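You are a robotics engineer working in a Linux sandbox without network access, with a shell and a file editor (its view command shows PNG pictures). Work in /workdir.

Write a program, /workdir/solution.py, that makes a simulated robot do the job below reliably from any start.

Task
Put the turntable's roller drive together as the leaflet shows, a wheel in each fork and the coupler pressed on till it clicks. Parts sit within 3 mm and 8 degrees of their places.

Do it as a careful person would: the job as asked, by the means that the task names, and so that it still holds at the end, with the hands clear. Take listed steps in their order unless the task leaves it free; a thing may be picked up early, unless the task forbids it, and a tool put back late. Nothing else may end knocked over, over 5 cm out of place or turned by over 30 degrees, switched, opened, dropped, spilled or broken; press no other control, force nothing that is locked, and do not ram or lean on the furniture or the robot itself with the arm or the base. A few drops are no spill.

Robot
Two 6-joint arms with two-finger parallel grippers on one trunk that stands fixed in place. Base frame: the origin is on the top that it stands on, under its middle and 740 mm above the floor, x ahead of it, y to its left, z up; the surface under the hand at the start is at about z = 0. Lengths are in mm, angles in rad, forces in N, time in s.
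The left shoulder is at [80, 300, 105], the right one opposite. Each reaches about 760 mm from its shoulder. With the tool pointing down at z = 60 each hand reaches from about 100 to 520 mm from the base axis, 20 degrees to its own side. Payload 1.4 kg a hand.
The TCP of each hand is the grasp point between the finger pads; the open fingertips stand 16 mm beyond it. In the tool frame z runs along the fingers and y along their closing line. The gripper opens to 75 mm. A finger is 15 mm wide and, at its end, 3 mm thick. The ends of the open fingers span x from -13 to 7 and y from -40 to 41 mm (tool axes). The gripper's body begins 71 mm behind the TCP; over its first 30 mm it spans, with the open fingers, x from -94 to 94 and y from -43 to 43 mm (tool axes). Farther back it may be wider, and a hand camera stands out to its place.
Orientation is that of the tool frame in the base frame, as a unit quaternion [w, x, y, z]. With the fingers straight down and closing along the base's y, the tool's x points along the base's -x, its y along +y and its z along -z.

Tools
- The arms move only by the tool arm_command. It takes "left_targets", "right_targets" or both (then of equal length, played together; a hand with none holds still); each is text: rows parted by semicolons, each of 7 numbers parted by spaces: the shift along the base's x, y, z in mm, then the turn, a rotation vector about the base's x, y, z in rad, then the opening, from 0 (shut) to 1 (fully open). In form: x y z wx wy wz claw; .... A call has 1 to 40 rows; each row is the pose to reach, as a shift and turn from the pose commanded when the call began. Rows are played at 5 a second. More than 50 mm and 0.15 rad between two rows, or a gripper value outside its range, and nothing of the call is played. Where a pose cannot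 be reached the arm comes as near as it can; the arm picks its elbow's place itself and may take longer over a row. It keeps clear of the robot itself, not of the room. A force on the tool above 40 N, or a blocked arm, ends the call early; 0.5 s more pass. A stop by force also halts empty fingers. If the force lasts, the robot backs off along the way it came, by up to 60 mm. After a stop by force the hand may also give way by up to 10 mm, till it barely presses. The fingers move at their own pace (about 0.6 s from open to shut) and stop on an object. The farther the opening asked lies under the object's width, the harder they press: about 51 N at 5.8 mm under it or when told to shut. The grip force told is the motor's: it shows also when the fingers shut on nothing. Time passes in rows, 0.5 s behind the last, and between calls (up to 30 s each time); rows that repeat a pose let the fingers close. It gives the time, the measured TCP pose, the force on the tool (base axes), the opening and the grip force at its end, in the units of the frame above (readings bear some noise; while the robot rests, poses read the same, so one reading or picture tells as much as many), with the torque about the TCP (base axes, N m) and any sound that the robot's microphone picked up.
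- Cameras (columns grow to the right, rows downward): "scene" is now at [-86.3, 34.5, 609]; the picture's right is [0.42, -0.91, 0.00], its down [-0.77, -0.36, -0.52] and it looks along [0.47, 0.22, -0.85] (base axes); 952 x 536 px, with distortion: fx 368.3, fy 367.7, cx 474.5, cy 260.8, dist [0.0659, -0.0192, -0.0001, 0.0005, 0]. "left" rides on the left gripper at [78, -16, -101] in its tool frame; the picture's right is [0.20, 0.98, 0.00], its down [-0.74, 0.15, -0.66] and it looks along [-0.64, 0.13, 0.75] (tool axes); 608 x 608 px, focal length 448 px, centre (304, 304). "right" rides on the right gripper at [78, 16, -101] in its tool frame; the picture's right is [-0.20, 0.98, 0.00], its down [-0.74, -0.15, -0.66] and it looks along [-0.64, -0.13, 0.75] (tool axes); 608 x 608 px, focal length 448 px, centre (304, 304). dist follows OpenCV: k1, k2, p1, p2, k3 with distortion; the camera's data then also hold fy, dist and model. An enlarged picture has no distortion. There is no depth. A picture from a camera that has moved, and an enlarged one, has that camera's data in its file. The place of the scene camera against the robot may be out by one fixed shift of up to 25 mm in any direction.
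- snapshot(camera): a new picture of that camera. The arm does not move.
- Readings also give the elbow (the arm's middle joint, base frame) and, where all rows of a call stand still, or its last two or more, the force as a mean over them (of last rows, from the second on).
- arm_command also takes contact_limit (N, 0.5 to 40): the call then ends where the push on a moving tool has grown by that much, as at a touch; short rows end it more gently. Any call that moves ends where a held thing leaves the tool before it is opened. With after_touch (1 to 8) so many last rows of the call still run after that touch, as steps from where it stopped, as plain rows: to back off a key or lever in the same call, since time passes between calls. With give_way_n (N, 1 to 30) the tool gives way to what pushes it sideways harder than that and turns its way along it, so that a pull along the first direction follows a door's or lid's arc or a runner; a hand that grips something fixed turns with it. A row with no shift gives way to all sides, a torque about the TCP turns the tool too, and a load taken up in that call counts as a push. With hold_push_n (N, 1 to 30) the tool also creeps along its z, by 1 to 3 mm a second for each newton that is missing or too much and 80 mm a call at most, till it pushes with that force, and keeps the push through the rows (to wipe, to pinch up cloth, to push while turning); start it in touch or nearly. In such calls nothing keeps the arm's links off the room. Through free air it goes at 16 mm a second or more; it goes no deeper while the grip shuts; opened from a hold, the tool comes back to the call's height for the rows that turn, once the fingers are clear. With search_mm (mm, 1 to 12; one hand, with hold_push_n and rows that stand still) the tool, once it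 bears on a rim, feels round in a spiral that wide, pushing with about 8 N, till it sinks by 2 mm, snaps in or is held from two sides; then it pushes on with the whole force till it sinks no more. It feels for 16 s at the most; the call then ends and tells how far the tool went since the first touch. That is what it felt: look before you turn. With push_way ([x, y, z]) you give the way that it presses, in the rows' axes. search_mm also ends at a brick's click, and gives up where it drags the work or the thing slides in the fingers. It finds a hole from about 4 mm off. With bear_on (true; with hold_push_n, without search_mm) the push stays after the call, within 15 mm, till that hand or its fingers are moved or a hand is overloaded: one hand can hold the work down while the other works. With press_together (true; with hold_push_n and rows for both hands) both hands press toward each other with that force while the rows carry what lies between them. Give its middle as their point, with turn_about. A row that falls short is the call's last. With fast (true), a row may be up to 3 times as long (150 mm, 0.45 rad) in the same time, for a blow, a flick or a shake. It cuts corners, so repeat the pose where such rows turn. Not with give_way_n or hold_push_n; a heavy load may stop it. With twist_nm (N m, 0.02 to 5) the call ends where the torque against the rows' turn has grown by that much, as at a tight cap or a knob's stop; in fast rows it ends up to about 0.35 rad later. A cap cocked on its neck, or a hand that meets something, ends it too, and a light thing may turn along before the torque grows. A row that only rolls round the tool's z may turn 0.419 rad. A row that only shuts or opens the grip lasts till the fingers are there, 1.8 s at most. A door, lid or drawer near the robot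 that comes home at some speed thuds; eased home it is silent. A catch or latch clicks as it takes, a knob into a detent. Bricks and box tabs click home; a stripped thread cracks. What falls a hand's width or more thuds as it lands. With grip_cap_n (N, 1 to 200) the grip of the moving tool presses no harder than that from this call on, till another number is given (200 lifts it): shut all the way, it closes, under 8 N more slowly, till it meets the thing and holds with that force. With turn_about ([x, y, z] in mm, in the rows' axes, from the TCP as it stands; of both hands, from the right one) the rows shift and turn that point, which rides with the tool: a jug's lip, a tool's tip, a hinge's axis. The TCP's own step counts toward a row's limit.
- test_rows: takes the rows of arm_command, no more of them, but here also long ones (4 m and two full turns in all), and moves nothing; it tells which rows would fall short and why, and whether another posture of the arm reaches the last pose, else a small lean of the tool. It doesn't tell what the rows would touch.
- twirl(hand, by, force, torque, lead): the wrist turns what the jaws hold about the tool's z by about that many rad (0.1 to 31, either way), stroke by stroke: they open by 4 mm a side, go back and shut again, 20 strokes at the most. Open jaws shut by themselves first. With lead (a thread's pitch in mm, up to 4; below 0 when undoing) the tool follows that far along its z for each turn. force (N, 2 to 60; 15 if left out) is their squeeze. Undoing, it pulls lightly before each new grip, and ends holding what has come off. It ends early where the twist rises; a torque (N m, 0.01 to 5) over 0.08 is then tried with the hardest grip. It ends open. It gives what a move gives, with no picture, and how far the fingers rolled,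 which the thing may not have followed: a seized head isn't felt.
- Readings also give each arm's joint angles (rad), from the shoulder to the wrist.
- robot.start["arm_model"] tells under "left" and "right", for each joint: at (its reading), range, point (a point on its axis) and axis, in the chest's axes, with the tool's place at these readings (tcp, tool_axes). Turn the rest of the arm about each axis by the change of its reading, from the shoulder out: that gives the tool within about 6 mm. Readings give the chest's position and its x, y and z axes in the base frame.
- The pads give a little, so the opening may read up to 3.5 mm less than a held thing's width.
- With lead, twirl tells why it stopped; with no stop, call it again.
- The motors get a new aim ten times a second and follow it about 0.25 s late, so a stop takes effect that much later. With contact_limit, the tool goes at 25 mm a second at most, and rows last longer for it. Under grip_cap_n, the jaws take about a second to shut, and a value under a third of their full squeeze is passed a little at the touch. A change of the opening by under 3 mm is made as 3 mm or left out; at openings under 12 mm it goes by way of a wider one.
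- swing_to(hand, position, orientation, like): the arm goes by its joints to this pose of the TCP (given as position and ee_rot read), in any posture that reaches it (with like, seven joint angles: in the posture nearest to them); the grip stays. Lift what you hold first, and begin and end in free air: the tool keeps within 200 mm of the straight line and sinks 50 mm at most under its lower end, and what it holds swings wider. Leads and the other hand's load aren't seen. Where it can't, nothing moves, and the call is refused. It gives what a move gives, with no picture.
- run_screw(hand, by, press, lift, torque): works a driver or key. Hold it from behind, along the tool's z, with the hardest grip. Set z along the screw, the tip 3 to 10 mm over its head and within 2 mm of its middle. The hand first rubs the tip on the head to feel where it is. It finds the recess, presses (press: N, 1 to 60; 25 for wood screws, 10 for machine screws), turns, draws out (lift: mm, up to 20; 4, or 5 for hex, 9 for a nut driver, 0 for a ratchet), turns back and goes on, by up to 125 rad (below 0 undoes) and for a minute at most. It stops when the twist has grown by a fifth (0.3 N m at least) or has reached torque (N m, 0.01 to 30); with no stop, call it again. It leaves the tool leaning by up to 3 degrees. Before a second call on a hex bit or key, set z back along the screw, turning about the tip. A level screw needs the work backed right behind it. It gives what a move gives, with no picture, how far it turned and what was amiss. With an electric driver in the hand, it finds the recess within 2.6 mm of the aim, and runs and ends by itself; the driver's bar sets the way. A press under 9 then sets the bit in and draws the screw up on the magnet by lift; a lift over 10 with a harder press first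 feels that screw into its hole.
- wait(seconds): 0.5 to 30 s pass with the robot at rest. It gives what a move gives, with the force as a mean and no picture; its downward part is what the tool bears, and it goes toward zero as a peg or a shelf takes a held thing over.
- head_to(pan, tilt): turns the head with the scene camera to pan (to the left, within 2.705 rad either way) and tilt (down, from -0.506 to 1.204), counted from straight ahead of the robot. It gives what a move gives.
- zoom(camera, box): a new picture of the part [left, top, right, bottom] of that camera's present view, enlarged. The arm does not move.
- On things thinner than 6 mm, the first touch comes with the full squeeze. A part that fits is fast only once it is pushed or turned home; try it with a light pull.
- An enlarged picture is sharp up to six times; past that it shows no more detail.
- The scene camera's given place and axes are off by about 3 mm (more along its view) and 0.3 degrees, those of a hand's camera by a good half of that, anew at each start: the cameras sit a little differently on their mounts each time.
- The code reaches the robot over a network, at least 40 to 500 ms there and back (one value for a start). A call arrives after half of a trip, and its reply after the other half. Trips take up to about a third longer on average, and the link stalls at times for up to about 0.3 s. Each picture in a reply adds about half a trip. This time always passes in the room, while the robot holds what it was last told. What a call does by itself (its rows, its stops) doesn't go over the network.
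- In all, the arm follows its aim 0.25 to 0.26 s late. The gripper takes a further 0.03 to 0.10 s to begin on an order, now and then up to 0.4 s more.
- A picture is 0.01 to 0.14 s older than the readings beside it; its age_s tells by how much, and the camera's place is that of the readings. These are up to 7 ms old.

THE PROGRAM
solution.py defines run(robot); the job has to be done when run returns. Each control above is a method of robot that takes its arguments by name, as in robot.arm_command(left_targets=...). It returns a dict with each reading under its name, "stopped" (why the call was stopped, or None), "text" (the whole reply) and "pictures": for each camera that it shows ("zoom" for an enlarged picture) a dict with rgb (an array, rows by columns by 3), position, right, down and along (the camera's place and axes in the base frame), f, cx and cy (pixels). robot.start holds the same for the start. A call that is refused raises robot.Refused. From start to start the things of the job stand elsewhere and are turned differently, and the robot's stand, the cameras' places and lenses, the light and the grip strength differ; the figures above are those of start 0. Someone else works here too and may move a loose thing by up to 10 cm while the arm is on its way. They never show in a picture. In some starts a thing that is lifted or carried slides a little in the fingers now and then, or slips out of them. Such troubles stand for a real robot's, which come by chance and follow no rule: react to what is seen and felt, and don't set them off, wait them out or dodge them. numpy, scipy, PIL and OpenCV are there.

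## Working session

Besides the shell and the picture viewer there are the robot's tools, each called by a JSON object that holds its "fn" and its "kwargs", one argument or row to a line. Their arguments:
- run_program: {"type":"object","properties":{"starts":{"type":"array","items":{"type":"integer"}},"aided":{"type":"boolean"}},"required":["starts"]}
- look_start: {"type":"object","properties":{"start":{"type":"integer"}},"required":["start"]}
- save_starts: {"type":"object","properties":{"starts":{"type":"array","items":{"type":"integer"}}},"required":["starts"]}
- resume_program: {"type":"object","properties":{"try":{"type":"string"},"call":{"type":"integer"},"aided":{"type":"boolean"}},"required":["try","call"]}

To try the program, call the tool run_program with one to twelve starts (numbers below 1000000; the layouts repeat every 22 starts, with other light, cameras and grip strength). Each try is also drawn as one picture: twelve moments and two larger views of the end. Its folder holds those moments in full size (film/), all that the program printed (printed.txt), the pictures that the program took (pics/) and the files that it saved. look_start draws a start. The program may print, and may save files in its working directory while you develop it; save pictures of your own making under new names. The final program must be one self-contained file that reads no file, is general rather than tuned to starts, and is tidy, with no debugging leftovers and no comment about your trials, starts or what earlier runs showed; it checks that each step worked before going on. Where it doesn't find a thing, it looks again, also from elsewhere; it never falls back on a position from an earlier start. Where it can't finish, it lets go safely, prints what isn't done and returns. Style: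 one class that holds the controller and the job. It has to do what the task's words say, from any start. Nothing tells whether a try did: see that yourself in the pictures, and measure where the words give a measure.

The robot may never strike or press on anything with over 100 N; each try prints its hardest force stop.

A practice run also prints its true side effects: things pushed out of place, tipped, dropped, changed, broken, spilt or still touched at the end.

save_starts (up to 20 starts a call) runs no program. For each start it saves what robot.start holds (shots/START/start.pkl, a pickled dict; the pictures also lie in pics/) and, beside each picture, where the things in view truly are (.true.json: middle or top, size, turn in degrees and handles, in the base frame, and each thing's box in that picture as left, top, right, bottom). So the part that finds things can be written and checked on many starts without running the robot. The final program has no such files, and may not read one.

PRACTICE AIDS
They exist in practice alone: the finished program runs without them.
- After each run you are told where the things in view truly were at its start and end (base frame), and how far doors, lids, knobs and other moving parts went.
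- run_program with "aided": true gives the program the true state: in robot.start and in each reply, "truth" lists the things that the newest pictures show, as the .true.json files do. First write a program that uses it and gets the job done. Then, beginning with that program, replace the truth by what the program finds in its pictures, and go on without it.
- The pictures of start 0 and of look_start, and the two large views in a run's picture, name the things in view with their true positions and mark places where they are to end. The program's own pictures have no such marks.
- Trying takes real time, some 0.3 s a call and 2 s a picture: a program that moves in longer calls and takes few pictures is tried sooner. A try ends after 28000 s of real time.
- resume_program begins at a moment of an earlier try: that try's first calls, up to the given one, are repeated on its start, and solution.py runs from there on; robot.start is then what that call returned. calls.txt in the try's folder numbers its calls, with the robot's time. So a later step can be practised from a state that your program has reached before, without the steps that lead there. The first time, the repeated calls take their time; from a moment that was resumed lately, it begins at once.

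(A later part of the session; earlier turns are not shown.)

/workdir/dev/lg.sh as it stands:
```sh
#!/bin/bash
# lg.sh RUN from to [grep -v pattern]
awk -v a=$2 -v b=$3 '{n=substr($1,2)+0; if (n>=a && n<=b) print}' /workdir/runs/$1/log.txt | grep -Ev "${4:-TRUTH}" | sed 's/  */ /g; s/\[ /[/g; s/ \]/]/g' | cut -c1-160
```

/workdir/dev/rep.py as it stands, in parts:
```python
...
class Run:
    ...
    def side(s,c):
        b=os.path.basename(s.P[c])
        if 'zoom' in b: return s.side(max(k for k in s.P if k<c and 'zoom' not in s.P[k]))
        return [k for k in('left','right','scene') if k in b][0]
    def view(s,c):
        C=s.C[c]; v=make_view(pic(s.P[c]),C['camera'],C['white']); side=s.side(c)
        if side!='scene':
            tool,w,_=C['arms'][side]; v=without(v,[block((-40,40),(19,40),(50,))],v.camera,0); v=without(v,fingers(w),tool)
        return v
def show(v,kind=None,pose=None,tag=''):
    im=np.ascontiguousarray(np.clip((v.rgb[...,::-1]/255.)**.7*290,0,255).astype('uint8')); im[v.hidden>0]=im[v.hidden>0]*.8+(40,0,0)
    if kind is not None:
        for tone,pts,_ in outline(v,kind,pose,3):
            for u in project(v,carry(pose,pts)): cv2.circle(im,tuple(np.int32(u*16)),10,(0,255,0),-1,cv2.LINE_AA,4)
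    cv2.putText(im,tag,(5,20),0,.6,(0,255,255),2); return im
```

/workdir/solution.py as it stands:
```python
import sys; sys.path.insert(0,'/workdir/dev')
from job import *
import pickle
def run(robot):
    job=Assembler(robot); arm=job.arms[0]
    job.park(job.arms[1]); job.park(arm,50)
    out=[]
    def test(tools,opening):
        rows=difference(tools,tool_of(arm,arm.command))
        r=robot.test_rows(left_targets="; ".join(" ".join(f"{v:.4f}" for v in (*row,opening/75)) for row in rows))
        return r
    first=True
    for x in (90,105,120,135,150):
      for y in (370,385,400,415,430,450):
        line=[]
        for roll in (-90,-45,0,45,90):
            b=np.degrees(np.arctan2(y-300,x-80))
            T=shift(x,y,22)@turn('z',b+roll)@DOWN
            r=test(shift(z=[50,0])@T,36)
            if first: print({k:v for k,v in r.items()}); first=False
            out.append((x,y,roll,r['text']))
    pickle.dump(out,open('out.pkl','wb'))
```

```bash
cd /workdir; . dev/env; dev/lg.sh 018_start0 178 199 'TRUTH|bias'; dev/lg.sh 018_start10 118 162 'TRUTH|bias|fit|AIM|ease'; dev/lg.sh 018_start10 244 292 'TRUTH|bias|fit|ease'; python - <<'E'
from rep import *
R=Run('018_start0'); c0=[c for c in R.P if 190<c<199 and 'zoom' not in R.P[c]]; print(c0)
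R2=Run('018_start10'); c1=[c for c in R2.P if 245<c<269 and 'zoom' not in R2.P[c] and R2.side(c)!='scene']; print(c1)
ims=[show(R.view(c0[-1])),show(R2.view(c1[0])),show(R2.view(c1[-1]))]
ov=[cv2.resize(cv2.imread(glob.glob(f'runs/{r}/ov/{c:04d}_c*')[0]),(608,608)) for r,c in(('018_start0',c0[-1]+1),('018_start10',254),('018_start10',268)) if glob.glob(f'runs/{r}/ov/{c:04d}_c*')]
ov+=[ims[0]*0]*(3-len(ov))
cv2.imwrite('dev/a.png',np.vstack([np.hstack(ims),np.hstack(ov)]))
E
```

```text
[178 239s] fit wheel 0.97 [205.06 193.4 94.82] h60.0 t[-1.58 0.51] moved [0.01 0.01 0.03] [-0.78 -1.44 0.02]
[178 239s] held [0.2 0.05 9.28] [0.07 0. -179.94] skew 0.1
[178 239s] fit roller guide 0.72 [248.98 257.57 46.93] h0.1 t[0.07 0.1] moved [-0.21 -0.03 0.] [0. 0. 0.24]
[178 239s] AIM [2.4 -6.13 49.73] [0.4 -0.22 -0.12]
[179 241s] follow l [209.76 188.12 68.07] err [0.5 -0.4 -0.8] dq [-1. 7. -2. -2. -0. -1.] F [-0.8, -0.8, 2.2] w 21.1
[180 241s] fit plinth 0.93 [249.15 257.18 33.02] h-0.8 t[0.23 0.12] moved [-0.51 0.13 -0.91] [-0.02 0.17 0.07]
[181 241s] fit wheel 0.94 [210.1 188.13 70.98] h60.0 t[0.34 -0.21] moved [0.01 0.08 0.09] [0.11 0.29 -0.17]
[181 241s] held [0.28 0.02 9.18] [0.15 0. -179.76] skew 0.3
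[181 241s] fit roller guide 0.69 [249.05 257.94 46.79] h0.1 t[0.06 0.07] moved [0.05 -0.01 -0.] [-0. -0. -0.09]
[181 241s] AIM [0.02 1.02 26.06] [0.13 0.02 -0.16]
[182 243s] follow l [209.49 187.55 58.38] err [0.19 -1.28 -0.73] dq [4. 11. -4. -1. 1. 6.] F [-0.1, 0.9, 1.9] w 21.1
[183 246s] ease l err [-0.06 0.91 0.76] dq [-1. 2. -4. 1. 1. 4.] trim [-0. -0. 1. 1. 1. 1.] F [0.8, 0.3, 0.9]
[184 246s] fit plinth 0.93 [250.03 257.05 34.39] h-0.8 t[-0.09 0.22] moved [0.34 -0.37 0.59] [-0.15 -0.15 -0.01]
[185 246s] fit wheel 0.79 [209.67 188.98 61.71] h59.3 t[-0.85 -1.88] moved [-0.08 0.22 -0.04] [1.85 -0.85 -1.07]
[185 246s] held [0.43 -0.16 9.22] [-3.02 -0.03 -178.67] skew 2.3
[185 246s] fit roller guide 0.53 [250.58 261.02 47.06] h0.1 t[-0. 0.08] moved [1.54 2.71 -0.] [-0. -0. -0.03]
[185 246s] fit roller guide 0.63 [249.07 258.35 47.07] h0.1 t[-0. 0.08] moved [0.03 0.03 -0.] [0. -0. -3.04]
[185 246s] AIM [-0.32 0.4 16.56] [1.86 -1. -0.78]
[186 252s] ease l err [0.23 -0.64 -0.] dq [3. -0. 1. 2. 3. 1.] trim [-0. -1. 3. 0. 1. -1.] F [-0.3, 1.2, -0.5]
[186 252s] SINKS 8.5 True 8.5
[187 258s] ease l err [0.21 -0.23 1.95] dq [2. -4. -5. 8. 3. 1.] trim [-0. -1. 3. 0. 1. -1.] F [-0.6, -0.3, 2.6]
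[187 258s] SINKS 0 True 1.9
[187 258s] release left
[188 259s] grip left 32 -> 32.0 0.1
[189 260s] follow l [209.34 190.98 92.69] err [-0.8 2.35 -0.16] dq [-5. -2. 2. 7. -0. -5.] F [0.7, -0.6, -1.5] w 32.0
[189 260s] check wheel 2
[190 260s] fit plinth 0.94 [249.19 258.84 34.19] h-0.8 t[0.15 -0.11] moved [-0.51 1.04 0.13] [0.19 0.15 -0.07]
[190 260s] fit roller guide 0.60 [249.42 258.33 47.1] h-4.0 t[0.08 -0.04] moved [0.47 -0.57 -0.] [-0.01 0. -3.98]
[190 260s] fit roller guide 0.60 [249.42 258.33 47.1] h-4.0 t[0.08 -0.04] moved [0.47 -0.57 -0.] [0. -0. 2.02]
[191 260s] fit wheel 0.63 [204.33 191.52 44.37] h-123.9 t[2.27 -1.49] moved [-0.35 -0.54 -0.75] [1.45 2.19 0.15]
[191 260s] SEATED wheel 2 guide h-3.1
[191 260s] withdraw
[191 260s] fetch coupler 
[191 260s] find coupler
[191 260s] park right 0
[194 262s] fit coupler 0.86 [-13.21 125.97 -0.4] h97.7 t[-5.38 -7.92] moved [0.79 0.97 -7.4] [8.08 -5.22 -2.65]
[194 262s] fit coupler 0.88 [-13.17 126.08 -0.31] h-3.6 t[-6.37 -10.64] moved [0.83 1.08 -7.31] [10.89 -6.13 -3.]
[194 262s] plan left cost 24.4 lean 13 q [2.19 -0.08 2.14 1.31 1.55 -1.53]
[194 262s] plan right cost inf lean 45 q [-2.55 -1.37 2.7 1.37 1.46 -2.03]
[194 262s] pick left coupler 
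[195 265s] grip left 48 -> 47.9 0.0
[195 265s] plan left cost 24.4 lean 13 q [2.19 -0.08 2.14 1.31 1.55 -1.53]
[196 273s] follow l [-13.84 124.55 61.58] err [0.65 0.62 -0.36] dq [-1. -0. 2. -0. -0. 4.] F [0.7, -0.2, 0.4] w 47.9
[198 273s] fit coupler 0.34 [-23.48 120.36 5.86] h70.9 t[2.43 5.47] moved [-0.48 -0.14 -1.14] [-5.23 2.95 10.83]
[198 273s] fit coupler 0.34 [-23.46 120.35 5.97] h75.3 t[0.45 5.13] moved [-0.46 -0.15 -1.03] [-5.15 0.24 -4.66]
[198 273s] !! TROUBLE in pick the coupler is no longer where it was seen
[198 273s] withdraw
[199 275s] follow l [-12.54 125.42 98.09] err [1.3 0.87 -0.67] dq [-2. 0. 4. 2. 1. -4.] F [-0.2, -0.2, 0.1] w 47.9
[199 275s] fetch coupler 
[199 275s] find coupler
[118 205s] grip right 36 -> 35.9 0.1
[118 205s] plan right cost 74.3 lean 21 q [-0.13 1.06 0.44 1.27 1.55 -0.05]
[119 211s] follow r [593.29 -368.73 63.82] err [-2.48 -0.73 2.73] dq [-1. -7. 1. 10. 3. -4.] F [-1.9, -0.7, 0.1] w 35.9
[121 211s] plan right cost 77.7 lean 23 q [-0.16 0.99 0.59 1.17 1.56 -0.02]
[121 211s] descend right 
[123 216s] follow r [596.61 -385.41 28.71] err [0.21 -0.82 -4.07] dq [0. 19. -22. 13. 4. -3.] F [3.5, 0.1, 0.9] w 35.9
[125 218s] follow r [596.26 -385.49 29.74] err [-0.44 0.47 -4.02] dq [-1. 15. -15. 11. -4. 2.] F [5.7, -0.2, 0.8] w 35.9
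[127 220s] follow r [595.19 -384.5 7.67] err [-1.72 0.16 -3.68] dq [2. 7. 0. 4. 6. -1.] F [5.3, -0.8, 1.2] w 35.9
[130 227s] grip right 0 -> 20.7 26.3
[131 229s] follow r [597.27 -384.94 56.91] err [0.17 -1.13 2.76] dq [-2. -9. 7. -5. -0. -0.] F [-3.8, 1.0, -2.0] w 20.7
[132 229s] held [1.55 -0.06 12.18] [-35.87 -0.01 -176.36] skew 23.0
[132 229s] set_down right
[135 238s] follow r [519.87 -341.69 48.1] err [-0.2 -0.98 -3.94] dq [-2. 13. -6. 4. -0. -1.] F [0.6, -0.7, 0.0] w 20.7
[136 239s] follow r [520.16 -341.7 20.38] err [0.11 -0.99 -1.66] dq [-2. 9. -10. 6. -0. -2.] F [3.1, -0.6, -0.2] w 20.7
[137 241s] follow r [521.3 -341.73 11.58] err [1.24 -1.03 2.54] dq [-2. 4. -17. 12. -0. -2.] F [2.7, -0.5, 2.0] w 20.7
[138 242s] grip right 32 -> 31.6 0.0
[139 244s] follow r [520.72 -341.71 54.64] err [0.62 -0.94 -2.74] dq [-2. 5. 3. -6. 0. -1.] F [0.2, 0.1, 0.1] w 31.6
[139 244s] park right
[140 250s] follow r [251.94 -299.78 113.94] err [2.44 0.42 0.44] dq [4. 0. -4. -6. 2. 1.] F [1.9, 0.2, 1.0] w 31.6
[140 250s] find wheel
[140 250s] park left 0
[145 252s] plan left cost inf lean 46 q [1.04 1.16 0.56 1.28 2.09 2.03]
[145 252s] plan right cost 5.0 lean 1 q [-0.16 0.84 0.85 1.46 1.56 1.38]
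[145 252s] pick right wheel 
[146 257s] grip right 36 -> 35.9 0.0
[146 257s] plan right cost 5.0 lean 1 q [-0.16 0.84 0.85 1.46 1.56 1.38]
[147 263s] follow r [520.31 -326.97 62.39] err [0.56 -0.76 1.32] dq [-2. -2. -1. -1. -1. 2.] F [-4.7, 0.8, -1.4] w 35.9
[149 263s] plan right cost 8.7 lean 0 q [0.01 0.79 0.93 1.42 1.58 -1.55]
[149 263s] plan right cost 8.7 lean 0 q [0.01 0.79 0.93 1.42 1.58 -1.55]
[151 276s] follow r [519.36 -342.78 58.48] err [0.19 -0.77 -2.55] dq [-3. 10. -8. 4. -5. 2.] F [0.8, 0.5, 0.0] w 35.9
[153 276s] plan right cost 8.2 lean 1 q [-0.17 0.85 0.83 1.46 1.58 1.4]
[153 276s] plan right cost 8.2 lean 1 q [-0.17 0.85 0.83 1.46 1.58 1.4]
[155 290s] follow r [521.68 -337.96 62.89] err [0.79 0.33 1.68] dq [1. 3. -12. 7. -1. 2.] F [-2.7, -0.1, -0.4] w 35.9
[157 290s] plan right cost 8.8 lean 0 q [0.01 0.79 0.93 1.42 1.58 -1.56]
[157 290s] plan right cost 8.8 lean 0 q [0.01 0.79 0.93 1.42 1.58 -1.56]
[159 304s] follow r [520.97 -343.79 58.26] err [1.33 -1.41 -2.78] dq [-3. 7. -1. -7. -0. 3.] F [2.2, -0.1, 1.9] w 35.9
[161 304s] plan right cost 8.2 lean 0 q [-0.17 0.84 0.84 1.46 1.58 1.4]
[161 304s] !! TROUBLE in pick the hand does not come over the wheel
[161 304s] withdraw
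[162 308s] follow r [557.49 -345.05 107.35] err [-0.18 -1.49 3.5] dq [-3. -1. -12. 9. -0. -2.] F [1.0, -0.3, 0.5] w 35.9
[162 308s] fetch wheel 
[162 308s] find wheel
[244 456s] plan left cost inf lean 44 q [0.95 1.19 0.56 1.26 2.07 2.03]
[244 456s] plan right cost 207.6 lean 39 q [-0.24 1.07 0.52 0.97 1.22 -0.56]
[244 456s] pick right coupler 
[245 460s] grip right 48 -> 47.6 0.0
[245 460s] plan right cost 207.6 lean 39 q [-0.24 1.07 0.52 0.97 1.22 -0.56]
[246 466s] follow r [654.33 -404.6 63.8] err [-1.51 0.19 3.57] dq [-0. 5. -27. 26. -0. -1.] F [-4.5, 1.1, -1.0] w 47.6
[248 466s] plan right cost 148.7 lean 33 q [-0.22 0.98 0.68 0.9 1.52 -0.06]
[248 466s] plan right cost 148.7 lean 33 q [-0.22 0.98 0.68 0.9 1.52 -0.06]
[249 472s] follow r [634.78 -418.85 46.48] err [-1.46 0.53 -5.65] dq [0. 6. 7. -1. -1. -1.] F [3.5, -0.7, 0.8] w 47.6
[251 472s] plan right cost 151.3 lean 32 q [-0.19 1.36 0.06 1.29 1.64 0.11]
[251 472s] plan right cost 151.3 lean 32 q [-0.19 1.36 0.06 1.29 1.64 0.11]
[252 477s] follow r [626.59 -417.17 9.06] err [1.4 -1.53 0.63] dq [-4. -185. 378. -202. -7. -4.] F [-4.1, 0.2, -0.7] w 47.6
[254 477s] !! TROUBLE in pick the coupler is no longer where it was seen
[254 477s] withdraw
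[255 481s] follow r [612.75 -415.45 43.72] err [-0.25 -0.92 -9.76] dq [-2. -67. 174. -91. -1. 0.] F [-0.6, -0.1, 0.2] w 47.6
[255 481s] fetch coupler 
[255 481s] find coupler
[257 481s] plan left cost inf lean 45 q [0.97 1.19 0.56 1.26 2.07 2.03]
[257 481s] plan right cost 146.7 lean 32 q [-0.19 1.33 0.06 1.28 1.65 0.11]
[257 481s] pick right coupler 
[258 484s] grip right 48 -> 47.6 0.1
[258 484s] plan right cost 146.7 lean 32 q [-0.19 1.33 0.06 1.28 1.65 0.11]
[259 487s] follow r [624.83 -417.65 20.89] err [-4.02 0.26 -4.4] dq [-0. -174. 368. -175. 1. -1.] F [-2.5, 0.5, -0.6] w 47.6
[261 487s] plan right cost 204.8 lean 40 q [-0.16 0.94 0.78 0.75 1.79 0.27]
[261 487s] plan right cost 204.8 lean 40 q [-0.16 0.94 0.78 0.75 1.79 0.27]
[262 492s] follow r [652.7 -423.25 54.45] err [-1.08 -1.4 -4.78] dq [-3. 8. -1. 2. -4. -4.] F [6.4, -0.2, 1.3] w 47.6
[264 492s] plan right cost 205.2 lean 40 q [-0.16 0.94 0.78 0.75 1.8 0.27]
[264 492s] descend right 
[265 492s] AIM [-27.08 -1.9 33.97] [0.21 0.98 0.53]
[266 496s] follow r [652.64 -421. 27.29] err [-1.13 0.76 -4.09] dq [2. 8. -4. 7. 3. 1.] F [3.7, 0.0, 0.4] w 47.6
[268 500s] !! TROUBLE in descend the coupler is no longer where it was seen
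[268 500s] withdraw
[269 503s] follow r [654.42 -422.15 84.08] err [1.45 -0.23 4.] dq [0. -9. 7. -11. 0. 0.] F [-3.4, 0.6, -1.4] w 47.6
[269 503s] fetch coupler 
[269 503s] find coupler
[271 503s] plan left cost inf lean 45 q [0.97 1.19 0.56 1.26 2.07 2.03]
[271 503s] plan right cost 146.5 lean 32 q [-0.2 1.04 0.57 0.97 1.55 -0.04]
[271 503s] pick right coupler 
[272 506s] grip right 48 -> 47.6 0.1
[272 506s] plan right cost 146.5 lean 32 q [-0.2 1.04 0.57 0.97 1.55 -0.04]
[273 509s] follow r [641.09 -418.71 60.89] err [2.42 -0.69 7.17] dq [-0. -5. -13. 0. 1. 4.] F [4.3, -0.5, 1.1] w 47.6
[275 509s] plan right cost 203.7 lean 40 q [-0.21 0.9 0.86 0.69 1.54 -0.04]
[275 509s] plan right cost 203.7 lean 40 q [-0.21 0.9 0.86 0.69 1.54 -0.04]
[276 514s] follow r [652.64 -422.05 54.55] err [0.02 0.41 -4.71] dq [-1. 12. -7. 4. -8. -3.] F [4.4, -0.7, 0.9] w 47.6
[278 514s] plan right cost 203.9 lean 40 q [-0.21 0.9 0.85 0.69 1.54 -0.04]
[278 514s] descend right 
[279 514s] AIM [-27.54 -0.11 34.61] [0.3 0.62 0.16]
[280 518s] follow r [652.29 -422.33 29.52] err [-0.4 -0.44 -1.8] dq [-1. 3. -1. 1. 1. -0.] F [5.2, -1.7, 1.5] w 47.6
[281 518s] AIM [-12.51 -0.26 15.87] [-0.74 -1.48 -0.57]
[282 520s] follow r [654.96 -422.1 15.37] err [2.92 -0.19 6.41] dq [0. -7. -6. -4. -2. 1.] F [-5.6, 1.5, -0.8] w 47.6
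[284 525s] AIM [-2.28 -1.6 1.37] [-0.3 -0.16 -0.15]
[286 529s] AIM [-1.26 0.66 -0.14] [-0.04 -0.17 0.15]
[287 532s] grip right 0 -> 32.4 40.8
[288 534s] follow r [650.81 -421.26 45.26] err [-2.62 -0.67 -6.38] dq [-2. 3. 13. -2. -0. -0.] F [0.3, 0.5, -1.3] w 32.4
[289 534s] held [2.58 0.04 12.9] [-26.17 30.83 -77.04] skew 37.3
[289 534s] set_down right
[193, 197]
[247, 250, 253, 256, 260, 263]
```

View /workdir/dev/a.png

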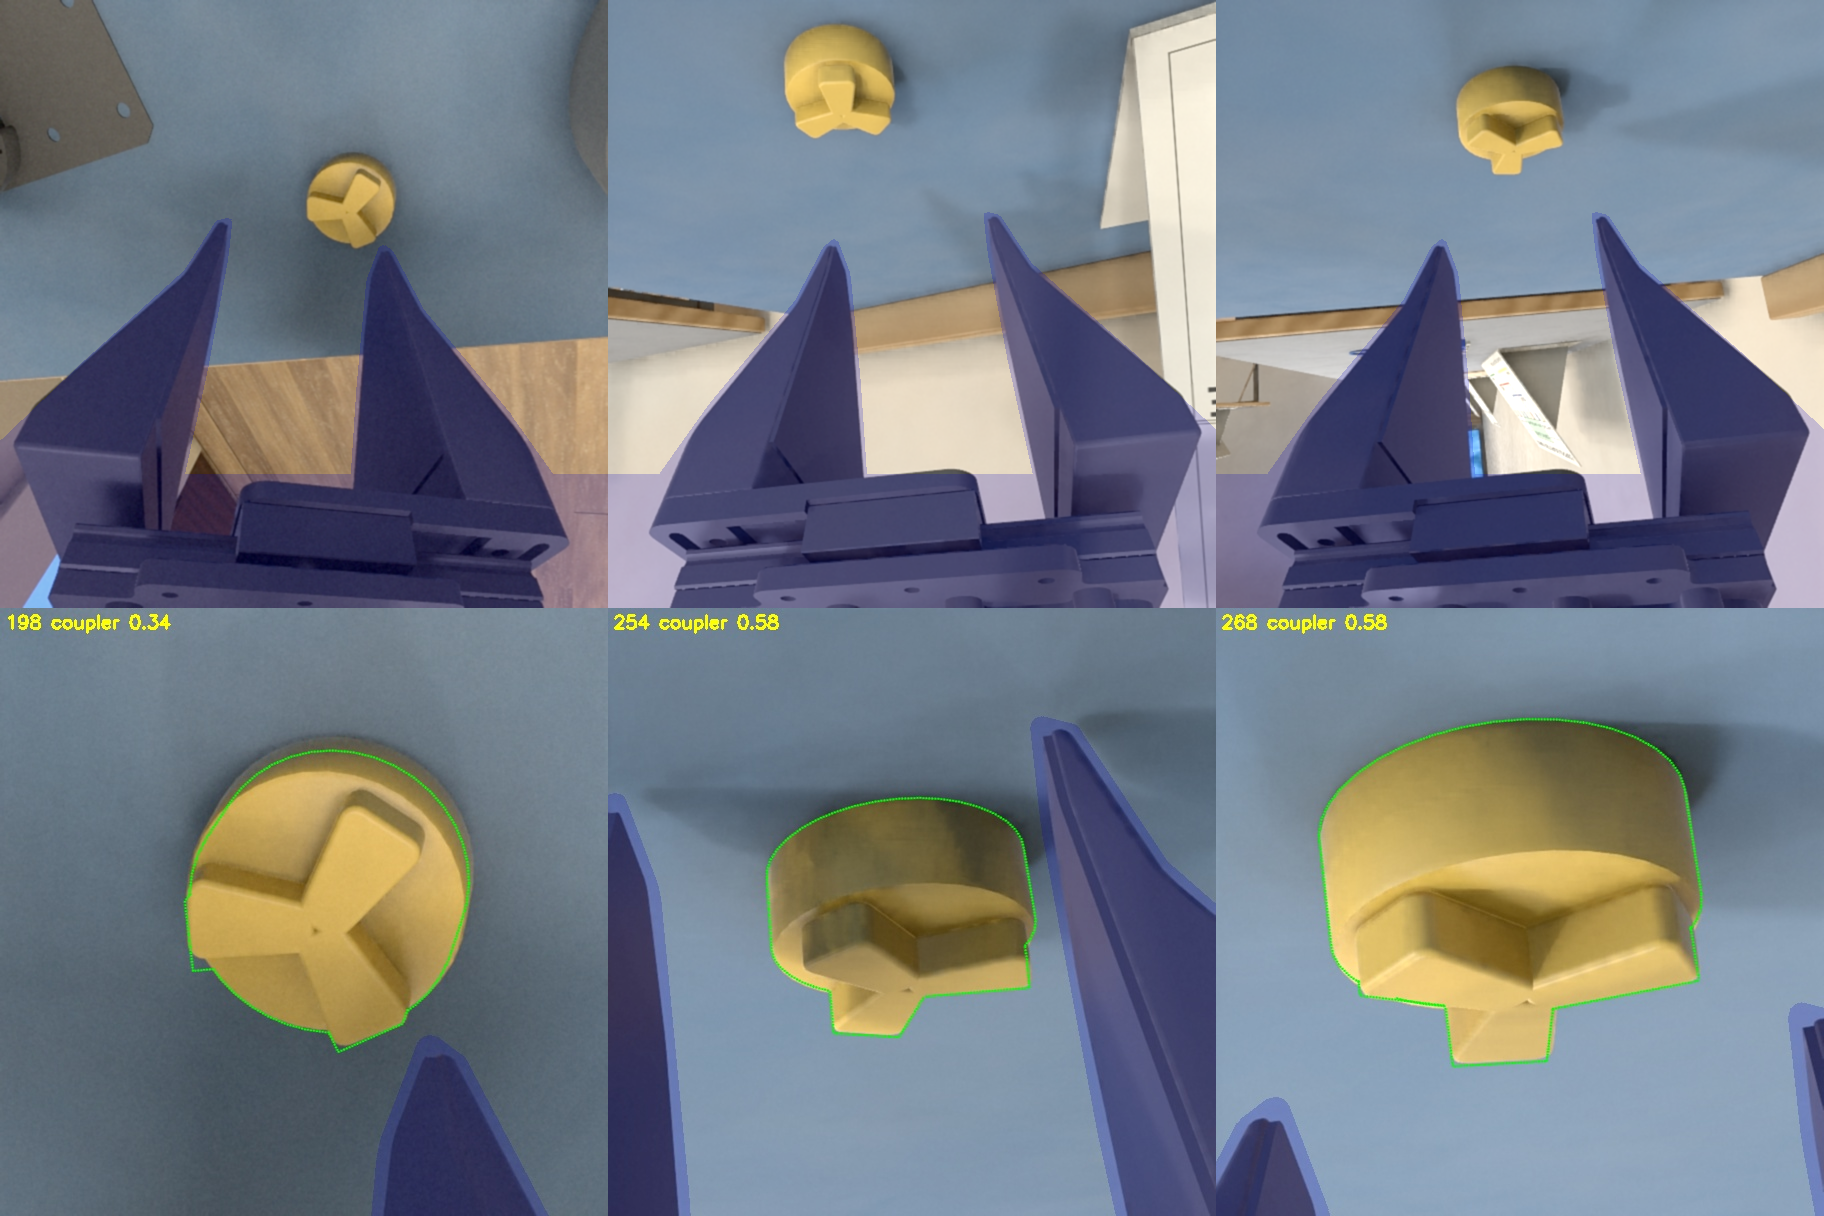

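```bash
cd /workdir && ls . dev src && wc -l src/*.py && cat dev/mk.sh && cat src/a_geometry.py src/b_vision.py
```

```text
.:
dev
pics
runs
shots
solution.py
src
start0

dev:
__pycache__
a.png
b.png
cat.py
col.py
deck.py
deck2.py
ed.py
env
fing.py
fric.py
geo.py
geo2.py
geo3.py
hooks.py
j.py
job.py
kin.py
lg.sh
lib0.py
mk.sh
rep.py
ring3.pkl
s0.png
s1.png
scn.py
sheet0.png
sheet1.png
shift.py
sum.sh
t_plan.py
t_scene.py
tab.py
tau.py
vis.py
w.png

src:
a_geometry.py
b_vision.py
c_arms.py
d_control.py
e_seeing.py
f_job.py
  155 src/a_geometry.py
  239 src/b_vision.py
  125 src/c_arms.py
  176 src/d_control.py
  160 src/e_seeing.py
  279 src/f_job.py
 1134 total
#!/bin/bash
# builds dev/job.py from the parts; with "dev" adds the logging hooks to solution.py
cd /workdir; cat src/[a-f]_*.py > dev/job.py
if [ "$1" = dev ]; then cat dev/job.py dev/hooks.py > solution.py; elif [ "$1" = final ]; then cp dev/job.py solution.py; fi
"""Puts the turntable's roller drive together: guide over the boss, a wheel in each fork, coupler on the shaft.

The scene camera finds the parts. Every grasp and every insertion is then steered by the hand's own camera,
which measures the held part and its place from the same spot, by fitting their outlines to its pictures.
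Lengths are in mm, forces in N; a pose is a 4x4 matrix, in the base frame unless its name says otherwise.
"""
import re
from itertools import product
from types import SimpleNamespace as Record

import cv2
import numpy as np
from numpy.linalg import inv, norm
from scipy.spatial.transform import Rotation


# ---------------------------------------------------------------- poses

def frame(rotation, at=(0, 0, 0)):
    """The pose, or stack of poses, with this rotation matrix and origin."""
    rotation, at = np.asarray(rotation, float), np.asarray(at, float)
    pose = np.zeros(np.broadcast_shapes(rotation.shape[:-2], at.shape[:-1]) + (4, 4))
    pose[..., :3, :3], pose[..., :3, 3], pose[..., 3, 3] = rotation, at, 1
    return pose


def shift(x=0, y=0, z=0):
    return frame(np.eye(3), np.stack(np.broadcast_arrays(x, y, z), -1))


def turn(axis, degrees):
    """A turn, or a stack of turns, about "x", "y" or "z"."""
    vector = np.multiply.outer(np.radians(degrees), np.eye(3)["xyz".index(axis)])
    return frame(Rotation.from_rotvec(vector).as_matrix())


def carry(pose, points):
    return points @ np.swapaxes(pose[..., :3, :3], -1, -2) + pose[..., None, :3, 3]


def difference(goal, pose):
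    """The shift and the rotation vector that take `pose` to `goal`."""
    rotation = goal[..., :3, :3] @ np.swapaxes(pose[..., :3, :3], -1, -2)
    return np.concatenate([goal[..., :3, 3] - pose[..., :3, 3], Rotation.from_matrix(rotation).as_rotvec()], -1)


def moved(pose, step):
    """The pose after a shift and a turn about its own origin."""
    return frame(Rotation.from_rotvec(step[3:]).as_matrix() @ pose[:3, :3], pose[:3, 3] + step[:3])


def pairs(first, second):
    """Every pose of the first stack followed by every pose of the second."""
    return (np.reshape(first, (-1, 1, 4, 4)) @ second).reshape(-1, 4, 4)


def angle(cosine):
    return np.degrees(np.arccos(np.clip(cosine, -1, 1)))


def heading(pose):
    return np.degrees(np.arctan2(pose[1, 0], pose[0, 0]))


# ---------------------------------------------------------------- shapes, each a list of convex solids

def block(xs, ys, zs):
    return np.array(list(product(xs, ys, zs)), float)


def lathe(*profile, sides=40):
    """The solid that the (radius, height) points sweep round z."""
    around = np.arange(sides) * 2 * np.pi / sides
    return np.vstack([np.c_[r * np.cos(around), r * np.sin(around), np.full(sides, z)] for r, z in profile])


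def placed(poses, solids):
    return [carry(pose, solid) for pose in np.reshape(poses, (-1, 4, 4)) for solid in solids]


def guide_arm():
    solids = [block((18, 72), (-5.8, 5.8), (2.1, 7.05))]
    solids += [block((70.55, 89.35), (side * 10.8, side * 13.45), (2.1, 4.2)) for side in (1, -1)]
    for bar in ((70.55, 73.85), (86.05, 89.35)):
        solids.append(block(bar, (-10.4, 10.4), (2.1, 7.8)))
        prong = np.vstack([block(bar, (2.65, 6.85), (7, 12.25)), block(bar, (4.25, 6.85), (14.7,))])
        solids += [prong, prong * (1, -1, 1)]
    return solids


def fingers(opening):
    """Both fingers, in the tool's frame."""
    sections = [np.array([[back, inner, z], [front, inner, z], [ridge, outer, z], [.6 * back + .1 * ridge, outer, z]])
                for z, back, front, ridge, inner, outer in
                ((16, -5.8, 6.3, 4.75, 0, 2.5), (15, -7.4, 7, 5.45, 0, 3), (-10.8, -29.3, 8.5, 5.9, .6, 7.25),
                 (-45, -60, 11, 8.4, 3.1, 19.1), (-70, -65, 13, 5.1, 3.1, 30.4))]
    return [(np.vstack(sections[a:b]) + (0, opening / 2, 0)) * (1, side, 1)
            for side in (1, -1) for a, b in ((0, 3), (2, 4), (3, 5))]


THIRDS = turn("z", [0, 120, 240])
DOWN = turn("y", 180)
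FLOOR = 34                          # the floor of the plinth's dish, over the table
PINCH = shift(0.5, 0, 11.5)         # where a held part's origin lies, in the tool's frame
LOBE = np.vstack([block((0,), (-2.5, 2.5), (10, 17.8)), block((15,), (-4.8, 4.8), (10, 17.8))])
STUB = lathe((2.25, 5.3), (2.25, 10.25), (1.95, 10.55), sides=16)

# A kind of thing: `skin` lists its solids by tone, `blob` gives the radii of its core and of the ring of
# background round it, and `rests` the ways in which it can lie. A part's origin is where the fingers pinch it.
GUIDE = Record(
    name="roller guide", width=39.9, squeeze=25, axis="z", tone="brown", blob=(19, 34), likeness=THIRDS,
    reach=90, tip_floor=9.5, spread=(0.5, 0.3, 0.3), stages=((32, (3, 3, 3)), (19, (1.2, 1.2, 2))),
    skin=[("brown", placed(shift(z=-13), [lathe((19.85, 0), (19.85, 15.45), (19.35, 15.95))]
                           + placed(THIRDS, guide_arm())))],
    rests=turn("z", np.arange(0, 120, 5)))
WHEEL = Record(
    name="wheel", width=22, squeeze=25, axis="x", tone="black", blob=(7, 22), likeness=turn("z", [0, 180]),
    reach=12, tip_floor=2.5, spread=(1.2, 90, 2), stages=((26, (2.5, 2.5, 3)), (16.5, (0.45, 1.2, 1.6))),
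    skin=[("black", placed(turn("y", 90), [lathe((10, -5.32), (11, -4.32), (11, 4.32), (10, 5.32))])),
          ("cream", placed(turn("y", 90), [STUB])), ("cream", placed(turn("y", -90), [STUB]))],
    rests=np.vstack([turn("z", np.arange(0, 180, 20)), turn("z", np.arange(0, 360, 30)) @ turn("y", 56)]))
COUPLER = Record(
    name="coupler", width=34, squeeze=45, axis="z", tone="yellow", blob=(13, 30), likeness=THIRDS,
    reach=18, tip_floor=2, spread=(1.2, 2, 2), stages=((22, (2.5, 2.5, 3)), (12.5, (0.55, 0.55, 1.6))),
    skin=[("yellow", placed(shift(z=-7), [lathe((16.7, 0), (17, .3), (17, 10.7), (16.7, 11))]
                            + placed(THIRDS, [LOBE])))],
    rests=np.vstack([pairs(turn("y", [0, 180]), turn("z", np.arange(0, 120, 20))),
                     pairs(turn("z", np.arange(0, 360, 30)) @ turn("y", 90), turn("z", [0, 60]))]))
PLINTH = Record(
    name="plinth",
    skin=[("inside", [lathe((75, 0), sides=120)]), ("track", [lathe((85, -.01), sides=120)]),
          ("white", [block(np.linspace(-115, 115, 12), np.linspace(-115, 115, 12), (2, 4.8))])],
    rests=turn("z", np.arange(0, 90, 9)))
LEAFLET = Record(
    name="leaflet",
    skin=[("white", [np.vstack([block((x,), np.linspace(-210, 210, 9), (z,))
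                                for x, z in zip(np.linspace(0, 152, 6), np.linspace(0, 263, 6))]),
                     block((0, 192), np.linspace(-210, 210, 9), (0,))])])


def solids_of(kind):
    return [solid for _, solids in kind.skin for solid in solids]


def underside(kind, pose):
    """The height of the thing's lowest point."""
    return carry(pose, np.vstack(solids_of(kind)))[..., 2].min(-1)


def squared(wheel, up):
    """The same wheel, spun about its axle till its z points as nearly along `up` as it can."""
    axle = wheel[:3, 0]
    across = np.cross(up, axle) / norm(np.cross(up, axle))
    return frame(np.c_[axle, across, np.cross(axle, across)], wheel[:3, 3])


# ---------------------------------------------------------------- pictures

CELL = 3
TABLE_GRID = np.moveaxis(np.mgrid[-200:800:CELL, -850:850:CELL, :1][..., 0], 0, -1).astype(float)


def colours(rgb):
    """Warmth, greenness and lightness, as logarithms, so that a shadow changes only the last."""
    red, green, blue = np.moveaxis(np.log(rgb + 4.0), -1, 0)
    return red - blue, green - (red + blue) / 2, (red + green + blue) / 3


def make_view(picture, camera, white):
    """A picture ready for measuring. Each tone is an image that rises by 1 or more on what has that colour."""
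    rgb, middle = picture["rgb"], np.array([picture["cx"], picture["cy"]]) - 0.5
    hidden = np.zeros(rgb.shape[:2], np.uint8)
    if "dist" in picture:
        lens, ideal = (np.array([[picture["f"], 0, middle[0]], [0, picture[fy], middle[1]], [0, 0, 1]])
                       for fy in ("fy", "f"))
        rgb, lit = (cv2.undistort(image, lens, np.array(picture["dist"]), None, ideal) for image in (rgb, hidden + 255))
        hidden[lit < 255] = 1
    rgb = cv2.GaussianBlur(rgb.astype(np.float32), (0, 0), 0.8)
    warm, green, light = colours(rgb)
    warm, green = cv2.GaussianBlur(warm, (0, 0), 0.7) - float(white[0]), green - float(white[1])
    track = (warm - 0.6 * light) / 0.2
    tones = {"brown": np.clip(warm / 0.5, -0.2, 1.4), "yellow": np.clip((warm + 2 * green - 0.5) / 0.6, -0.3, 1.3),
             "black": -light / 0.6 - np.abs(warm + 0.05) / 0.35, "cream": light / 0.6,
             "white": light / 1.5 - np.abs(warm) / 0.5, "track": track, "inside": -track, "blue": -warm / 0.57}
    return Record(camera=camera, focal=picture["f"], middle=middle, bulge=picture.get("dist", [0])[0],
                  rgb=rgb, tones=tones, hidden=hidden)


def in_camera(view, points):
    return (points - view.camera[:3, 3]) @ view.camera[:3, :3]


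def project(view, points):
    local = in_camera(view, points)
    return local[..., :2] / np.maximum(local[..., 2:], 1) * view.focal + view.middle


def magnification(view, pose):
    """Pixels to the mm at that place."""
    return view.focal / max(in_camera(view, pose[:3, 3])[2], 60)


def sample(image, pixels, outside=None):
    """The image at these pixels; beyond its border, `outside` or else the nearest value."""
    if not pixels.size:
        return np.zeros(pixels.shape[:-1] + image.shape[2:], image.dtype)
    border = dict(borderMode=cv2.BORDER_REPLICATE) if outside is None else dict(borderValue=outside)
    grid = np.clip(pixels, -3e4, 3e4).astype(np.float32).reshape(len(pixels), -1, 2)
    return cv2.remap(image, grid, None, cv2.INTER_LINEAR, **border).reshape(pixels.shape[:-1] + image.shape[2:])


def hulls(view, solids, pose):
    """For each solid, the corners of its outline, as points of the solid and as pixels."""
    for solid in solids:
        solid = solid[in_camera(view, carry(pose, solid))[:, 2] > 25]
        if len(solid) > 2:
            pixels = project(view, carry(pose, solid))
            order = cv2.convexHull(pixels.astype(np.float32), returnPoints=False)[:, 0]
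            yield solid[order], pixels[order]


def shadow(view, solids, pose, margin=0):
    """The pixels that the solids cover, widened by a margin in mm."""
    mask, width = np.zeros_like(view.hidden), int(2 * margin * magnification(view, pose))
    for _, pixels in hulls(view, solids, pose):
        corners = np.round(pixels * 16).astype(np.int32)
        cv2.fillConvexPoly(mask, corners, 1, shift=4)
        if width:
            cv2.polylines(mask, [corners], True, 1, width, shift=4)
    return mask


def without(view, solids, pose, margin=1):
    """The view with these solids marked as hiding what is behind them."""
    return Record(**{**vars(view), "hidden": view.hidden | shadow(view, solids, pose, margin)})


def outline(view, kind, pose, spacing=4):
    """For each tone of the thing: points on the visible outline, and the outward normals in the picture."""
    hidden, found = view.hidden, []
    for tone, solids in sorted(kind.skin, key=lambda part: norm(in_camera(view, carry(pose, part[1][0]).mean(0)))):
        points, normals = [np.zeros((0, 3))], [np.zeros((0, 2))]
        for corners, pixels in hulls(view, solids, pose):
            sides, ahead = np.roll(pixels, -1, 0) - pixels, np.roll(corners, -1, 0) - corners
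            lengths = norm(sides, axis=1) + 1e-9
            along = np.arange(spacing / 2, lengths.sum(), spacing)
            side = np.searchsorted(np.cumsum(lengths), along)
            points.append(corners[side] + ahead[side] * (1 - (np.cumsum(lengths)[side] - along) / lengths[side])[:, None])
            normals.append(sides[side, ::-1] * (1, -1) / lengths[side, None])
        points, normals = np.vstack(points), np.vstack(normals)
        pixels, own = project(view, carry(pose, points)), shadow(view, solids, pose)
        shown = sample(hidden, pixels, outside=1) == 0
        points, normals, pixels = points[shown], normals[shown], pixels[shown]
        free = (sample(own | view.hidden, pixels[:, None] + normals[:, None] * [[2], [4]], outside=1) == 0).all(1)
        found.append((tone, points[free], normals[free]))
        if kind is not PLINTH:
            hidden = hidden | own
    return found


def strength(tone, rise):
    """How well a rise of the tone suits an edge. The track is faint, so that a steep rise is something else."""
    return np.minimum(rise, 2.6 - rise if tone in ("track", "inside") else 1.3).clip(-1, 1.3)


def edges(view, tone, pixels, normals, reach):
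    """How far along each normal the thing's edge lies, to a fraction of a pixel, and whether there is one."""
    steps = np.arange(-reach - 3, reach + 4.0)
    total = np.cumsum(sample(view.tones[tone], pixels[:, None] + steps[:, None] * normals[:, None]), 1)
    total = np.c_[np.zeros(len(total)), total]
    rise = (total[:, 3:-4] - total[:, :-7] - total[:, 7:] + total[:, 4:-3]) / 3
    peak = rise >= cv2.dilate(rise, np.ones((1, 7)))
    score = np.where(peak, strength(tone, rise), -1)
    best = np.argmax(score * np.exp(-0.5 * (steps[3:-3] / reach) ** 2), 1)
    offset, across = steps[3:-3][best], np.arange(-3, 3.1, 0.5)
    for _ in range(2):
        profile = sample(view.rgb, pixels[:, None] + (offset[:, None] + across)[..., None] * normals[:, None])
        profile = profile - profile[:, -2:].mean(1, keepdims=True)
        jump = profile[:, :2].mean(1, keepdims=True)
        share = (profile * jump).sum(2) / ((jump ** 2).sum(2) + 1e-6)
        offset = offset + np.clip((share.clip(0, 1).mean(1) - 0.5) * 6.5, -1.5, 1.5)
    return offset, score[np.arange(len(best)), best] > 0.4


def fit(views, kind, pose, slack, tilt, reach=3.0):
    """Moves the pose till the thing's outline lies on the edges in the views.

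    `slack` (mm) and `tilt` (degrees) tell how far the pose may be off, along and about its own axes.
    Returns the pose and the share of the outline that the pictures bear out."""
    axes = np.kron(np.eye(2), pose[:3, :3])
    spread = np.r_[np.broadcast_to(slack, 3), np.radians(np.broadcast_to(tilt, 3))]
    prior, guess = axes @ np.diag(spread ** -2.0) @ axes.T, pose
    for span in (reach, reach, reach / 2, reach / 3, min(reach / 4, 0.7), 0.5):
        marks, count = [], 0
        for view in views:
            pixel_span = max(2, int(span * magnification(view, pose)))
            for tone, points, normals in outline(view, kind, pose):
                if len(points):
                    pixels = project(view, carry(pose, points))
                    offset, good = edges(view, tone, pixels, normals, pixel_span)
                    marks.append((view, points[good], (pixels + offset[:, None] * normals)[good], normals[good],
                                  max(0.7, pixel_span / 4)))
                    count += len(points)
        if sum(len(mark[1]) for mark in marks) < 10:
            return guess, 0.0
        for _ in range(4):
            rows, misses, weights = [], [], []
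            for view, points, targets, normals, tolerance in marks:
                points = carry(pose, points)
                local = in_camera(view, points)
                slope = np.c_[normals, -(normals * local[:, :2]).sum(1) / local[:, 2]] * view.focal / local[:, 2:]
                slope = slope @ view.camera[:3, :3].T
                rows.append(np.c_[slope, np.cross(points - pose[:3, 3], slope)])
                misses.append(((targets - project(view, points)) * normals).sum(1))
                weights.append(1 / (1 + (misses[-1] / tolerance) ** 2))
            rows, misses, weights = np.vstack(rows), np.concatenate(misses), np.concatenate(weights)
            weighted = rows.T * weights * min(8, 200 / len(rows))
            pose = moved(pose, np.linalg.solve(weighted @ rows + prior,
                                               weighted @ misses + prior @ difference(guess, pose)))
    return pose, (weights > 0.4).sum() / count


def match(view, kind, poses, span, step):
    """Slides each pose over the level round it; returns them at their best places, the best first."""
    slide = np.arange(-span, span + step / 2, step)
    slides = block(slide, slide, (0,))
    results = []
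    for pose in poses:
        total, scale = np.zeros(len(slides)), magnification(view, pose)
        parts = outline(view, kind, pose, max(2, step * scale))
        for tone, points, normals in parts:
            pixels = project(view, carry(pose, points) + slides[:, None])
            inner, outer = (sample(view.tones[tone], pixels + side * max(1.2, 0.8 * step * scale) * normals)
                            for side in (-1, 1))
            total += (strength(tone, inner - outer) * (sample(view.hidden, pixels, outside=1) == 0)).sum(1)
        count = sum(len(points) for _, points, _ in parts)
        results.append((total.max() / (count + 5), shift(*slides[total.argmax()]) @ pose))
    return [pose for _, pose in sorted(results, key=lambda result: -result[0])]


def resting(kind, x, y, level):
    """The poses in which the thing can lie at that place."""
    return shift(x, y, level - (0 if kind is PLINTH else underside(kind, kind.rests))) @ kind.rests


def recognise(view, kind, place, level, span):
    """The pose of a thing that lies within `span` of the place, and how well the pictures bear it out."""
    step = max(1.5, span / 8)
    trials = match(view, kind, resting(kind, place[0], place[1], level), span, step)[:4]
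    pose, support = max((fit([view], kind, pose, 8, 6, 2 * step) for pose in trials), key=lambda result: result[1])
    wide = Record(**{**vars(view), "middle": view.middle + 300, "hidden": np.pad(view.hidden * 0, 300)})
    shown, whole = (sum(len(points) for _, points, _ in outline(part, kind, pose)) for part in (view, wide))
    return pose, support * min(1, shown / (0.55 * whole + 1)) * (abs(underside(kind, pose) - level) < 45)


def plan_view(view, tone, height):
    """The tone and its visibility on a grid over the table, as if all that is seen lay at that height."""
    pixels = project(view, TABLE_GRID + (0, 0, height))
    return sample(view.tones[tone], pixels), np.float32(sample(view.hidden, pixels, outside=1) == 0)


def bare_table(view, within=np.inf):
    """The cells of the grid that the view shows as bare table, within that distance of the camera."""
    blue, shown = plan_view(view, "blue", 0)
    bare = np.uint8((blue > 0.6) & (shown > 0) & (norm(TABLE_GRID - view.camera[:3, 3], axis=-1) < within))
    return cv2.morphologyEx(bare, cv2.MORPH_OPEN, np.ones((9, 9)))


def room_in(cells):
    """How far each of the cells lies from their border."""
    return cv2.distanceTransform(np.pad(cells, 1), cv2.DIST_L2, 5)[1:-1, 1:-1] * CELL


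def blobs(view, kind, level):
    """Places on that level where a patch of the part's tone and size stands alone, the clearest first."""
    tone, shown = plan_view(view, kind.tone, level + 10)
    core, ring = kind.blob
    x, y = np.mgrid[-45:46:CELL, -45:46:CELL]
    radius, sector = np.hypot(x, y), np.floor(np.arctan2(y, x) * 3 / np.pi) % 6

    def mean(image, area):
        kernel = np.float32(area / area.sum())
        cover = cv2.filter2D(shown, -1, kernel)
        return np.where(cover > 0.4, cv2.filter2D(image * shown, -1, kernel) / np.maximum(cover, 0.4), np.nan)

    band = np.abs(radius - ring) <= 1.5 * CELL
    inner = mean(tone, radius <= core)
    contrast = np.nan_to_num(inner - mean(tone, band))
    alone = np.nan_to_num(inner - np.fmax.reduce([mean(tone, band & (sector == k)) for k in range(6)]))
    peaks = (contrast > 0.4) & (contrast >= cv2.dilate(contrast, np.ones((2 * core // CELL + 1,) * 2)))
    if level == 0:
        peaks &= mean(plan_view(view, "blue", 10)[0], band) > 0.3
    return (TABLE_GRID[peaks] + (0, 0, level + 10))[np.argsort(-(alone + 0.2 * contrast)[peaks])]
```

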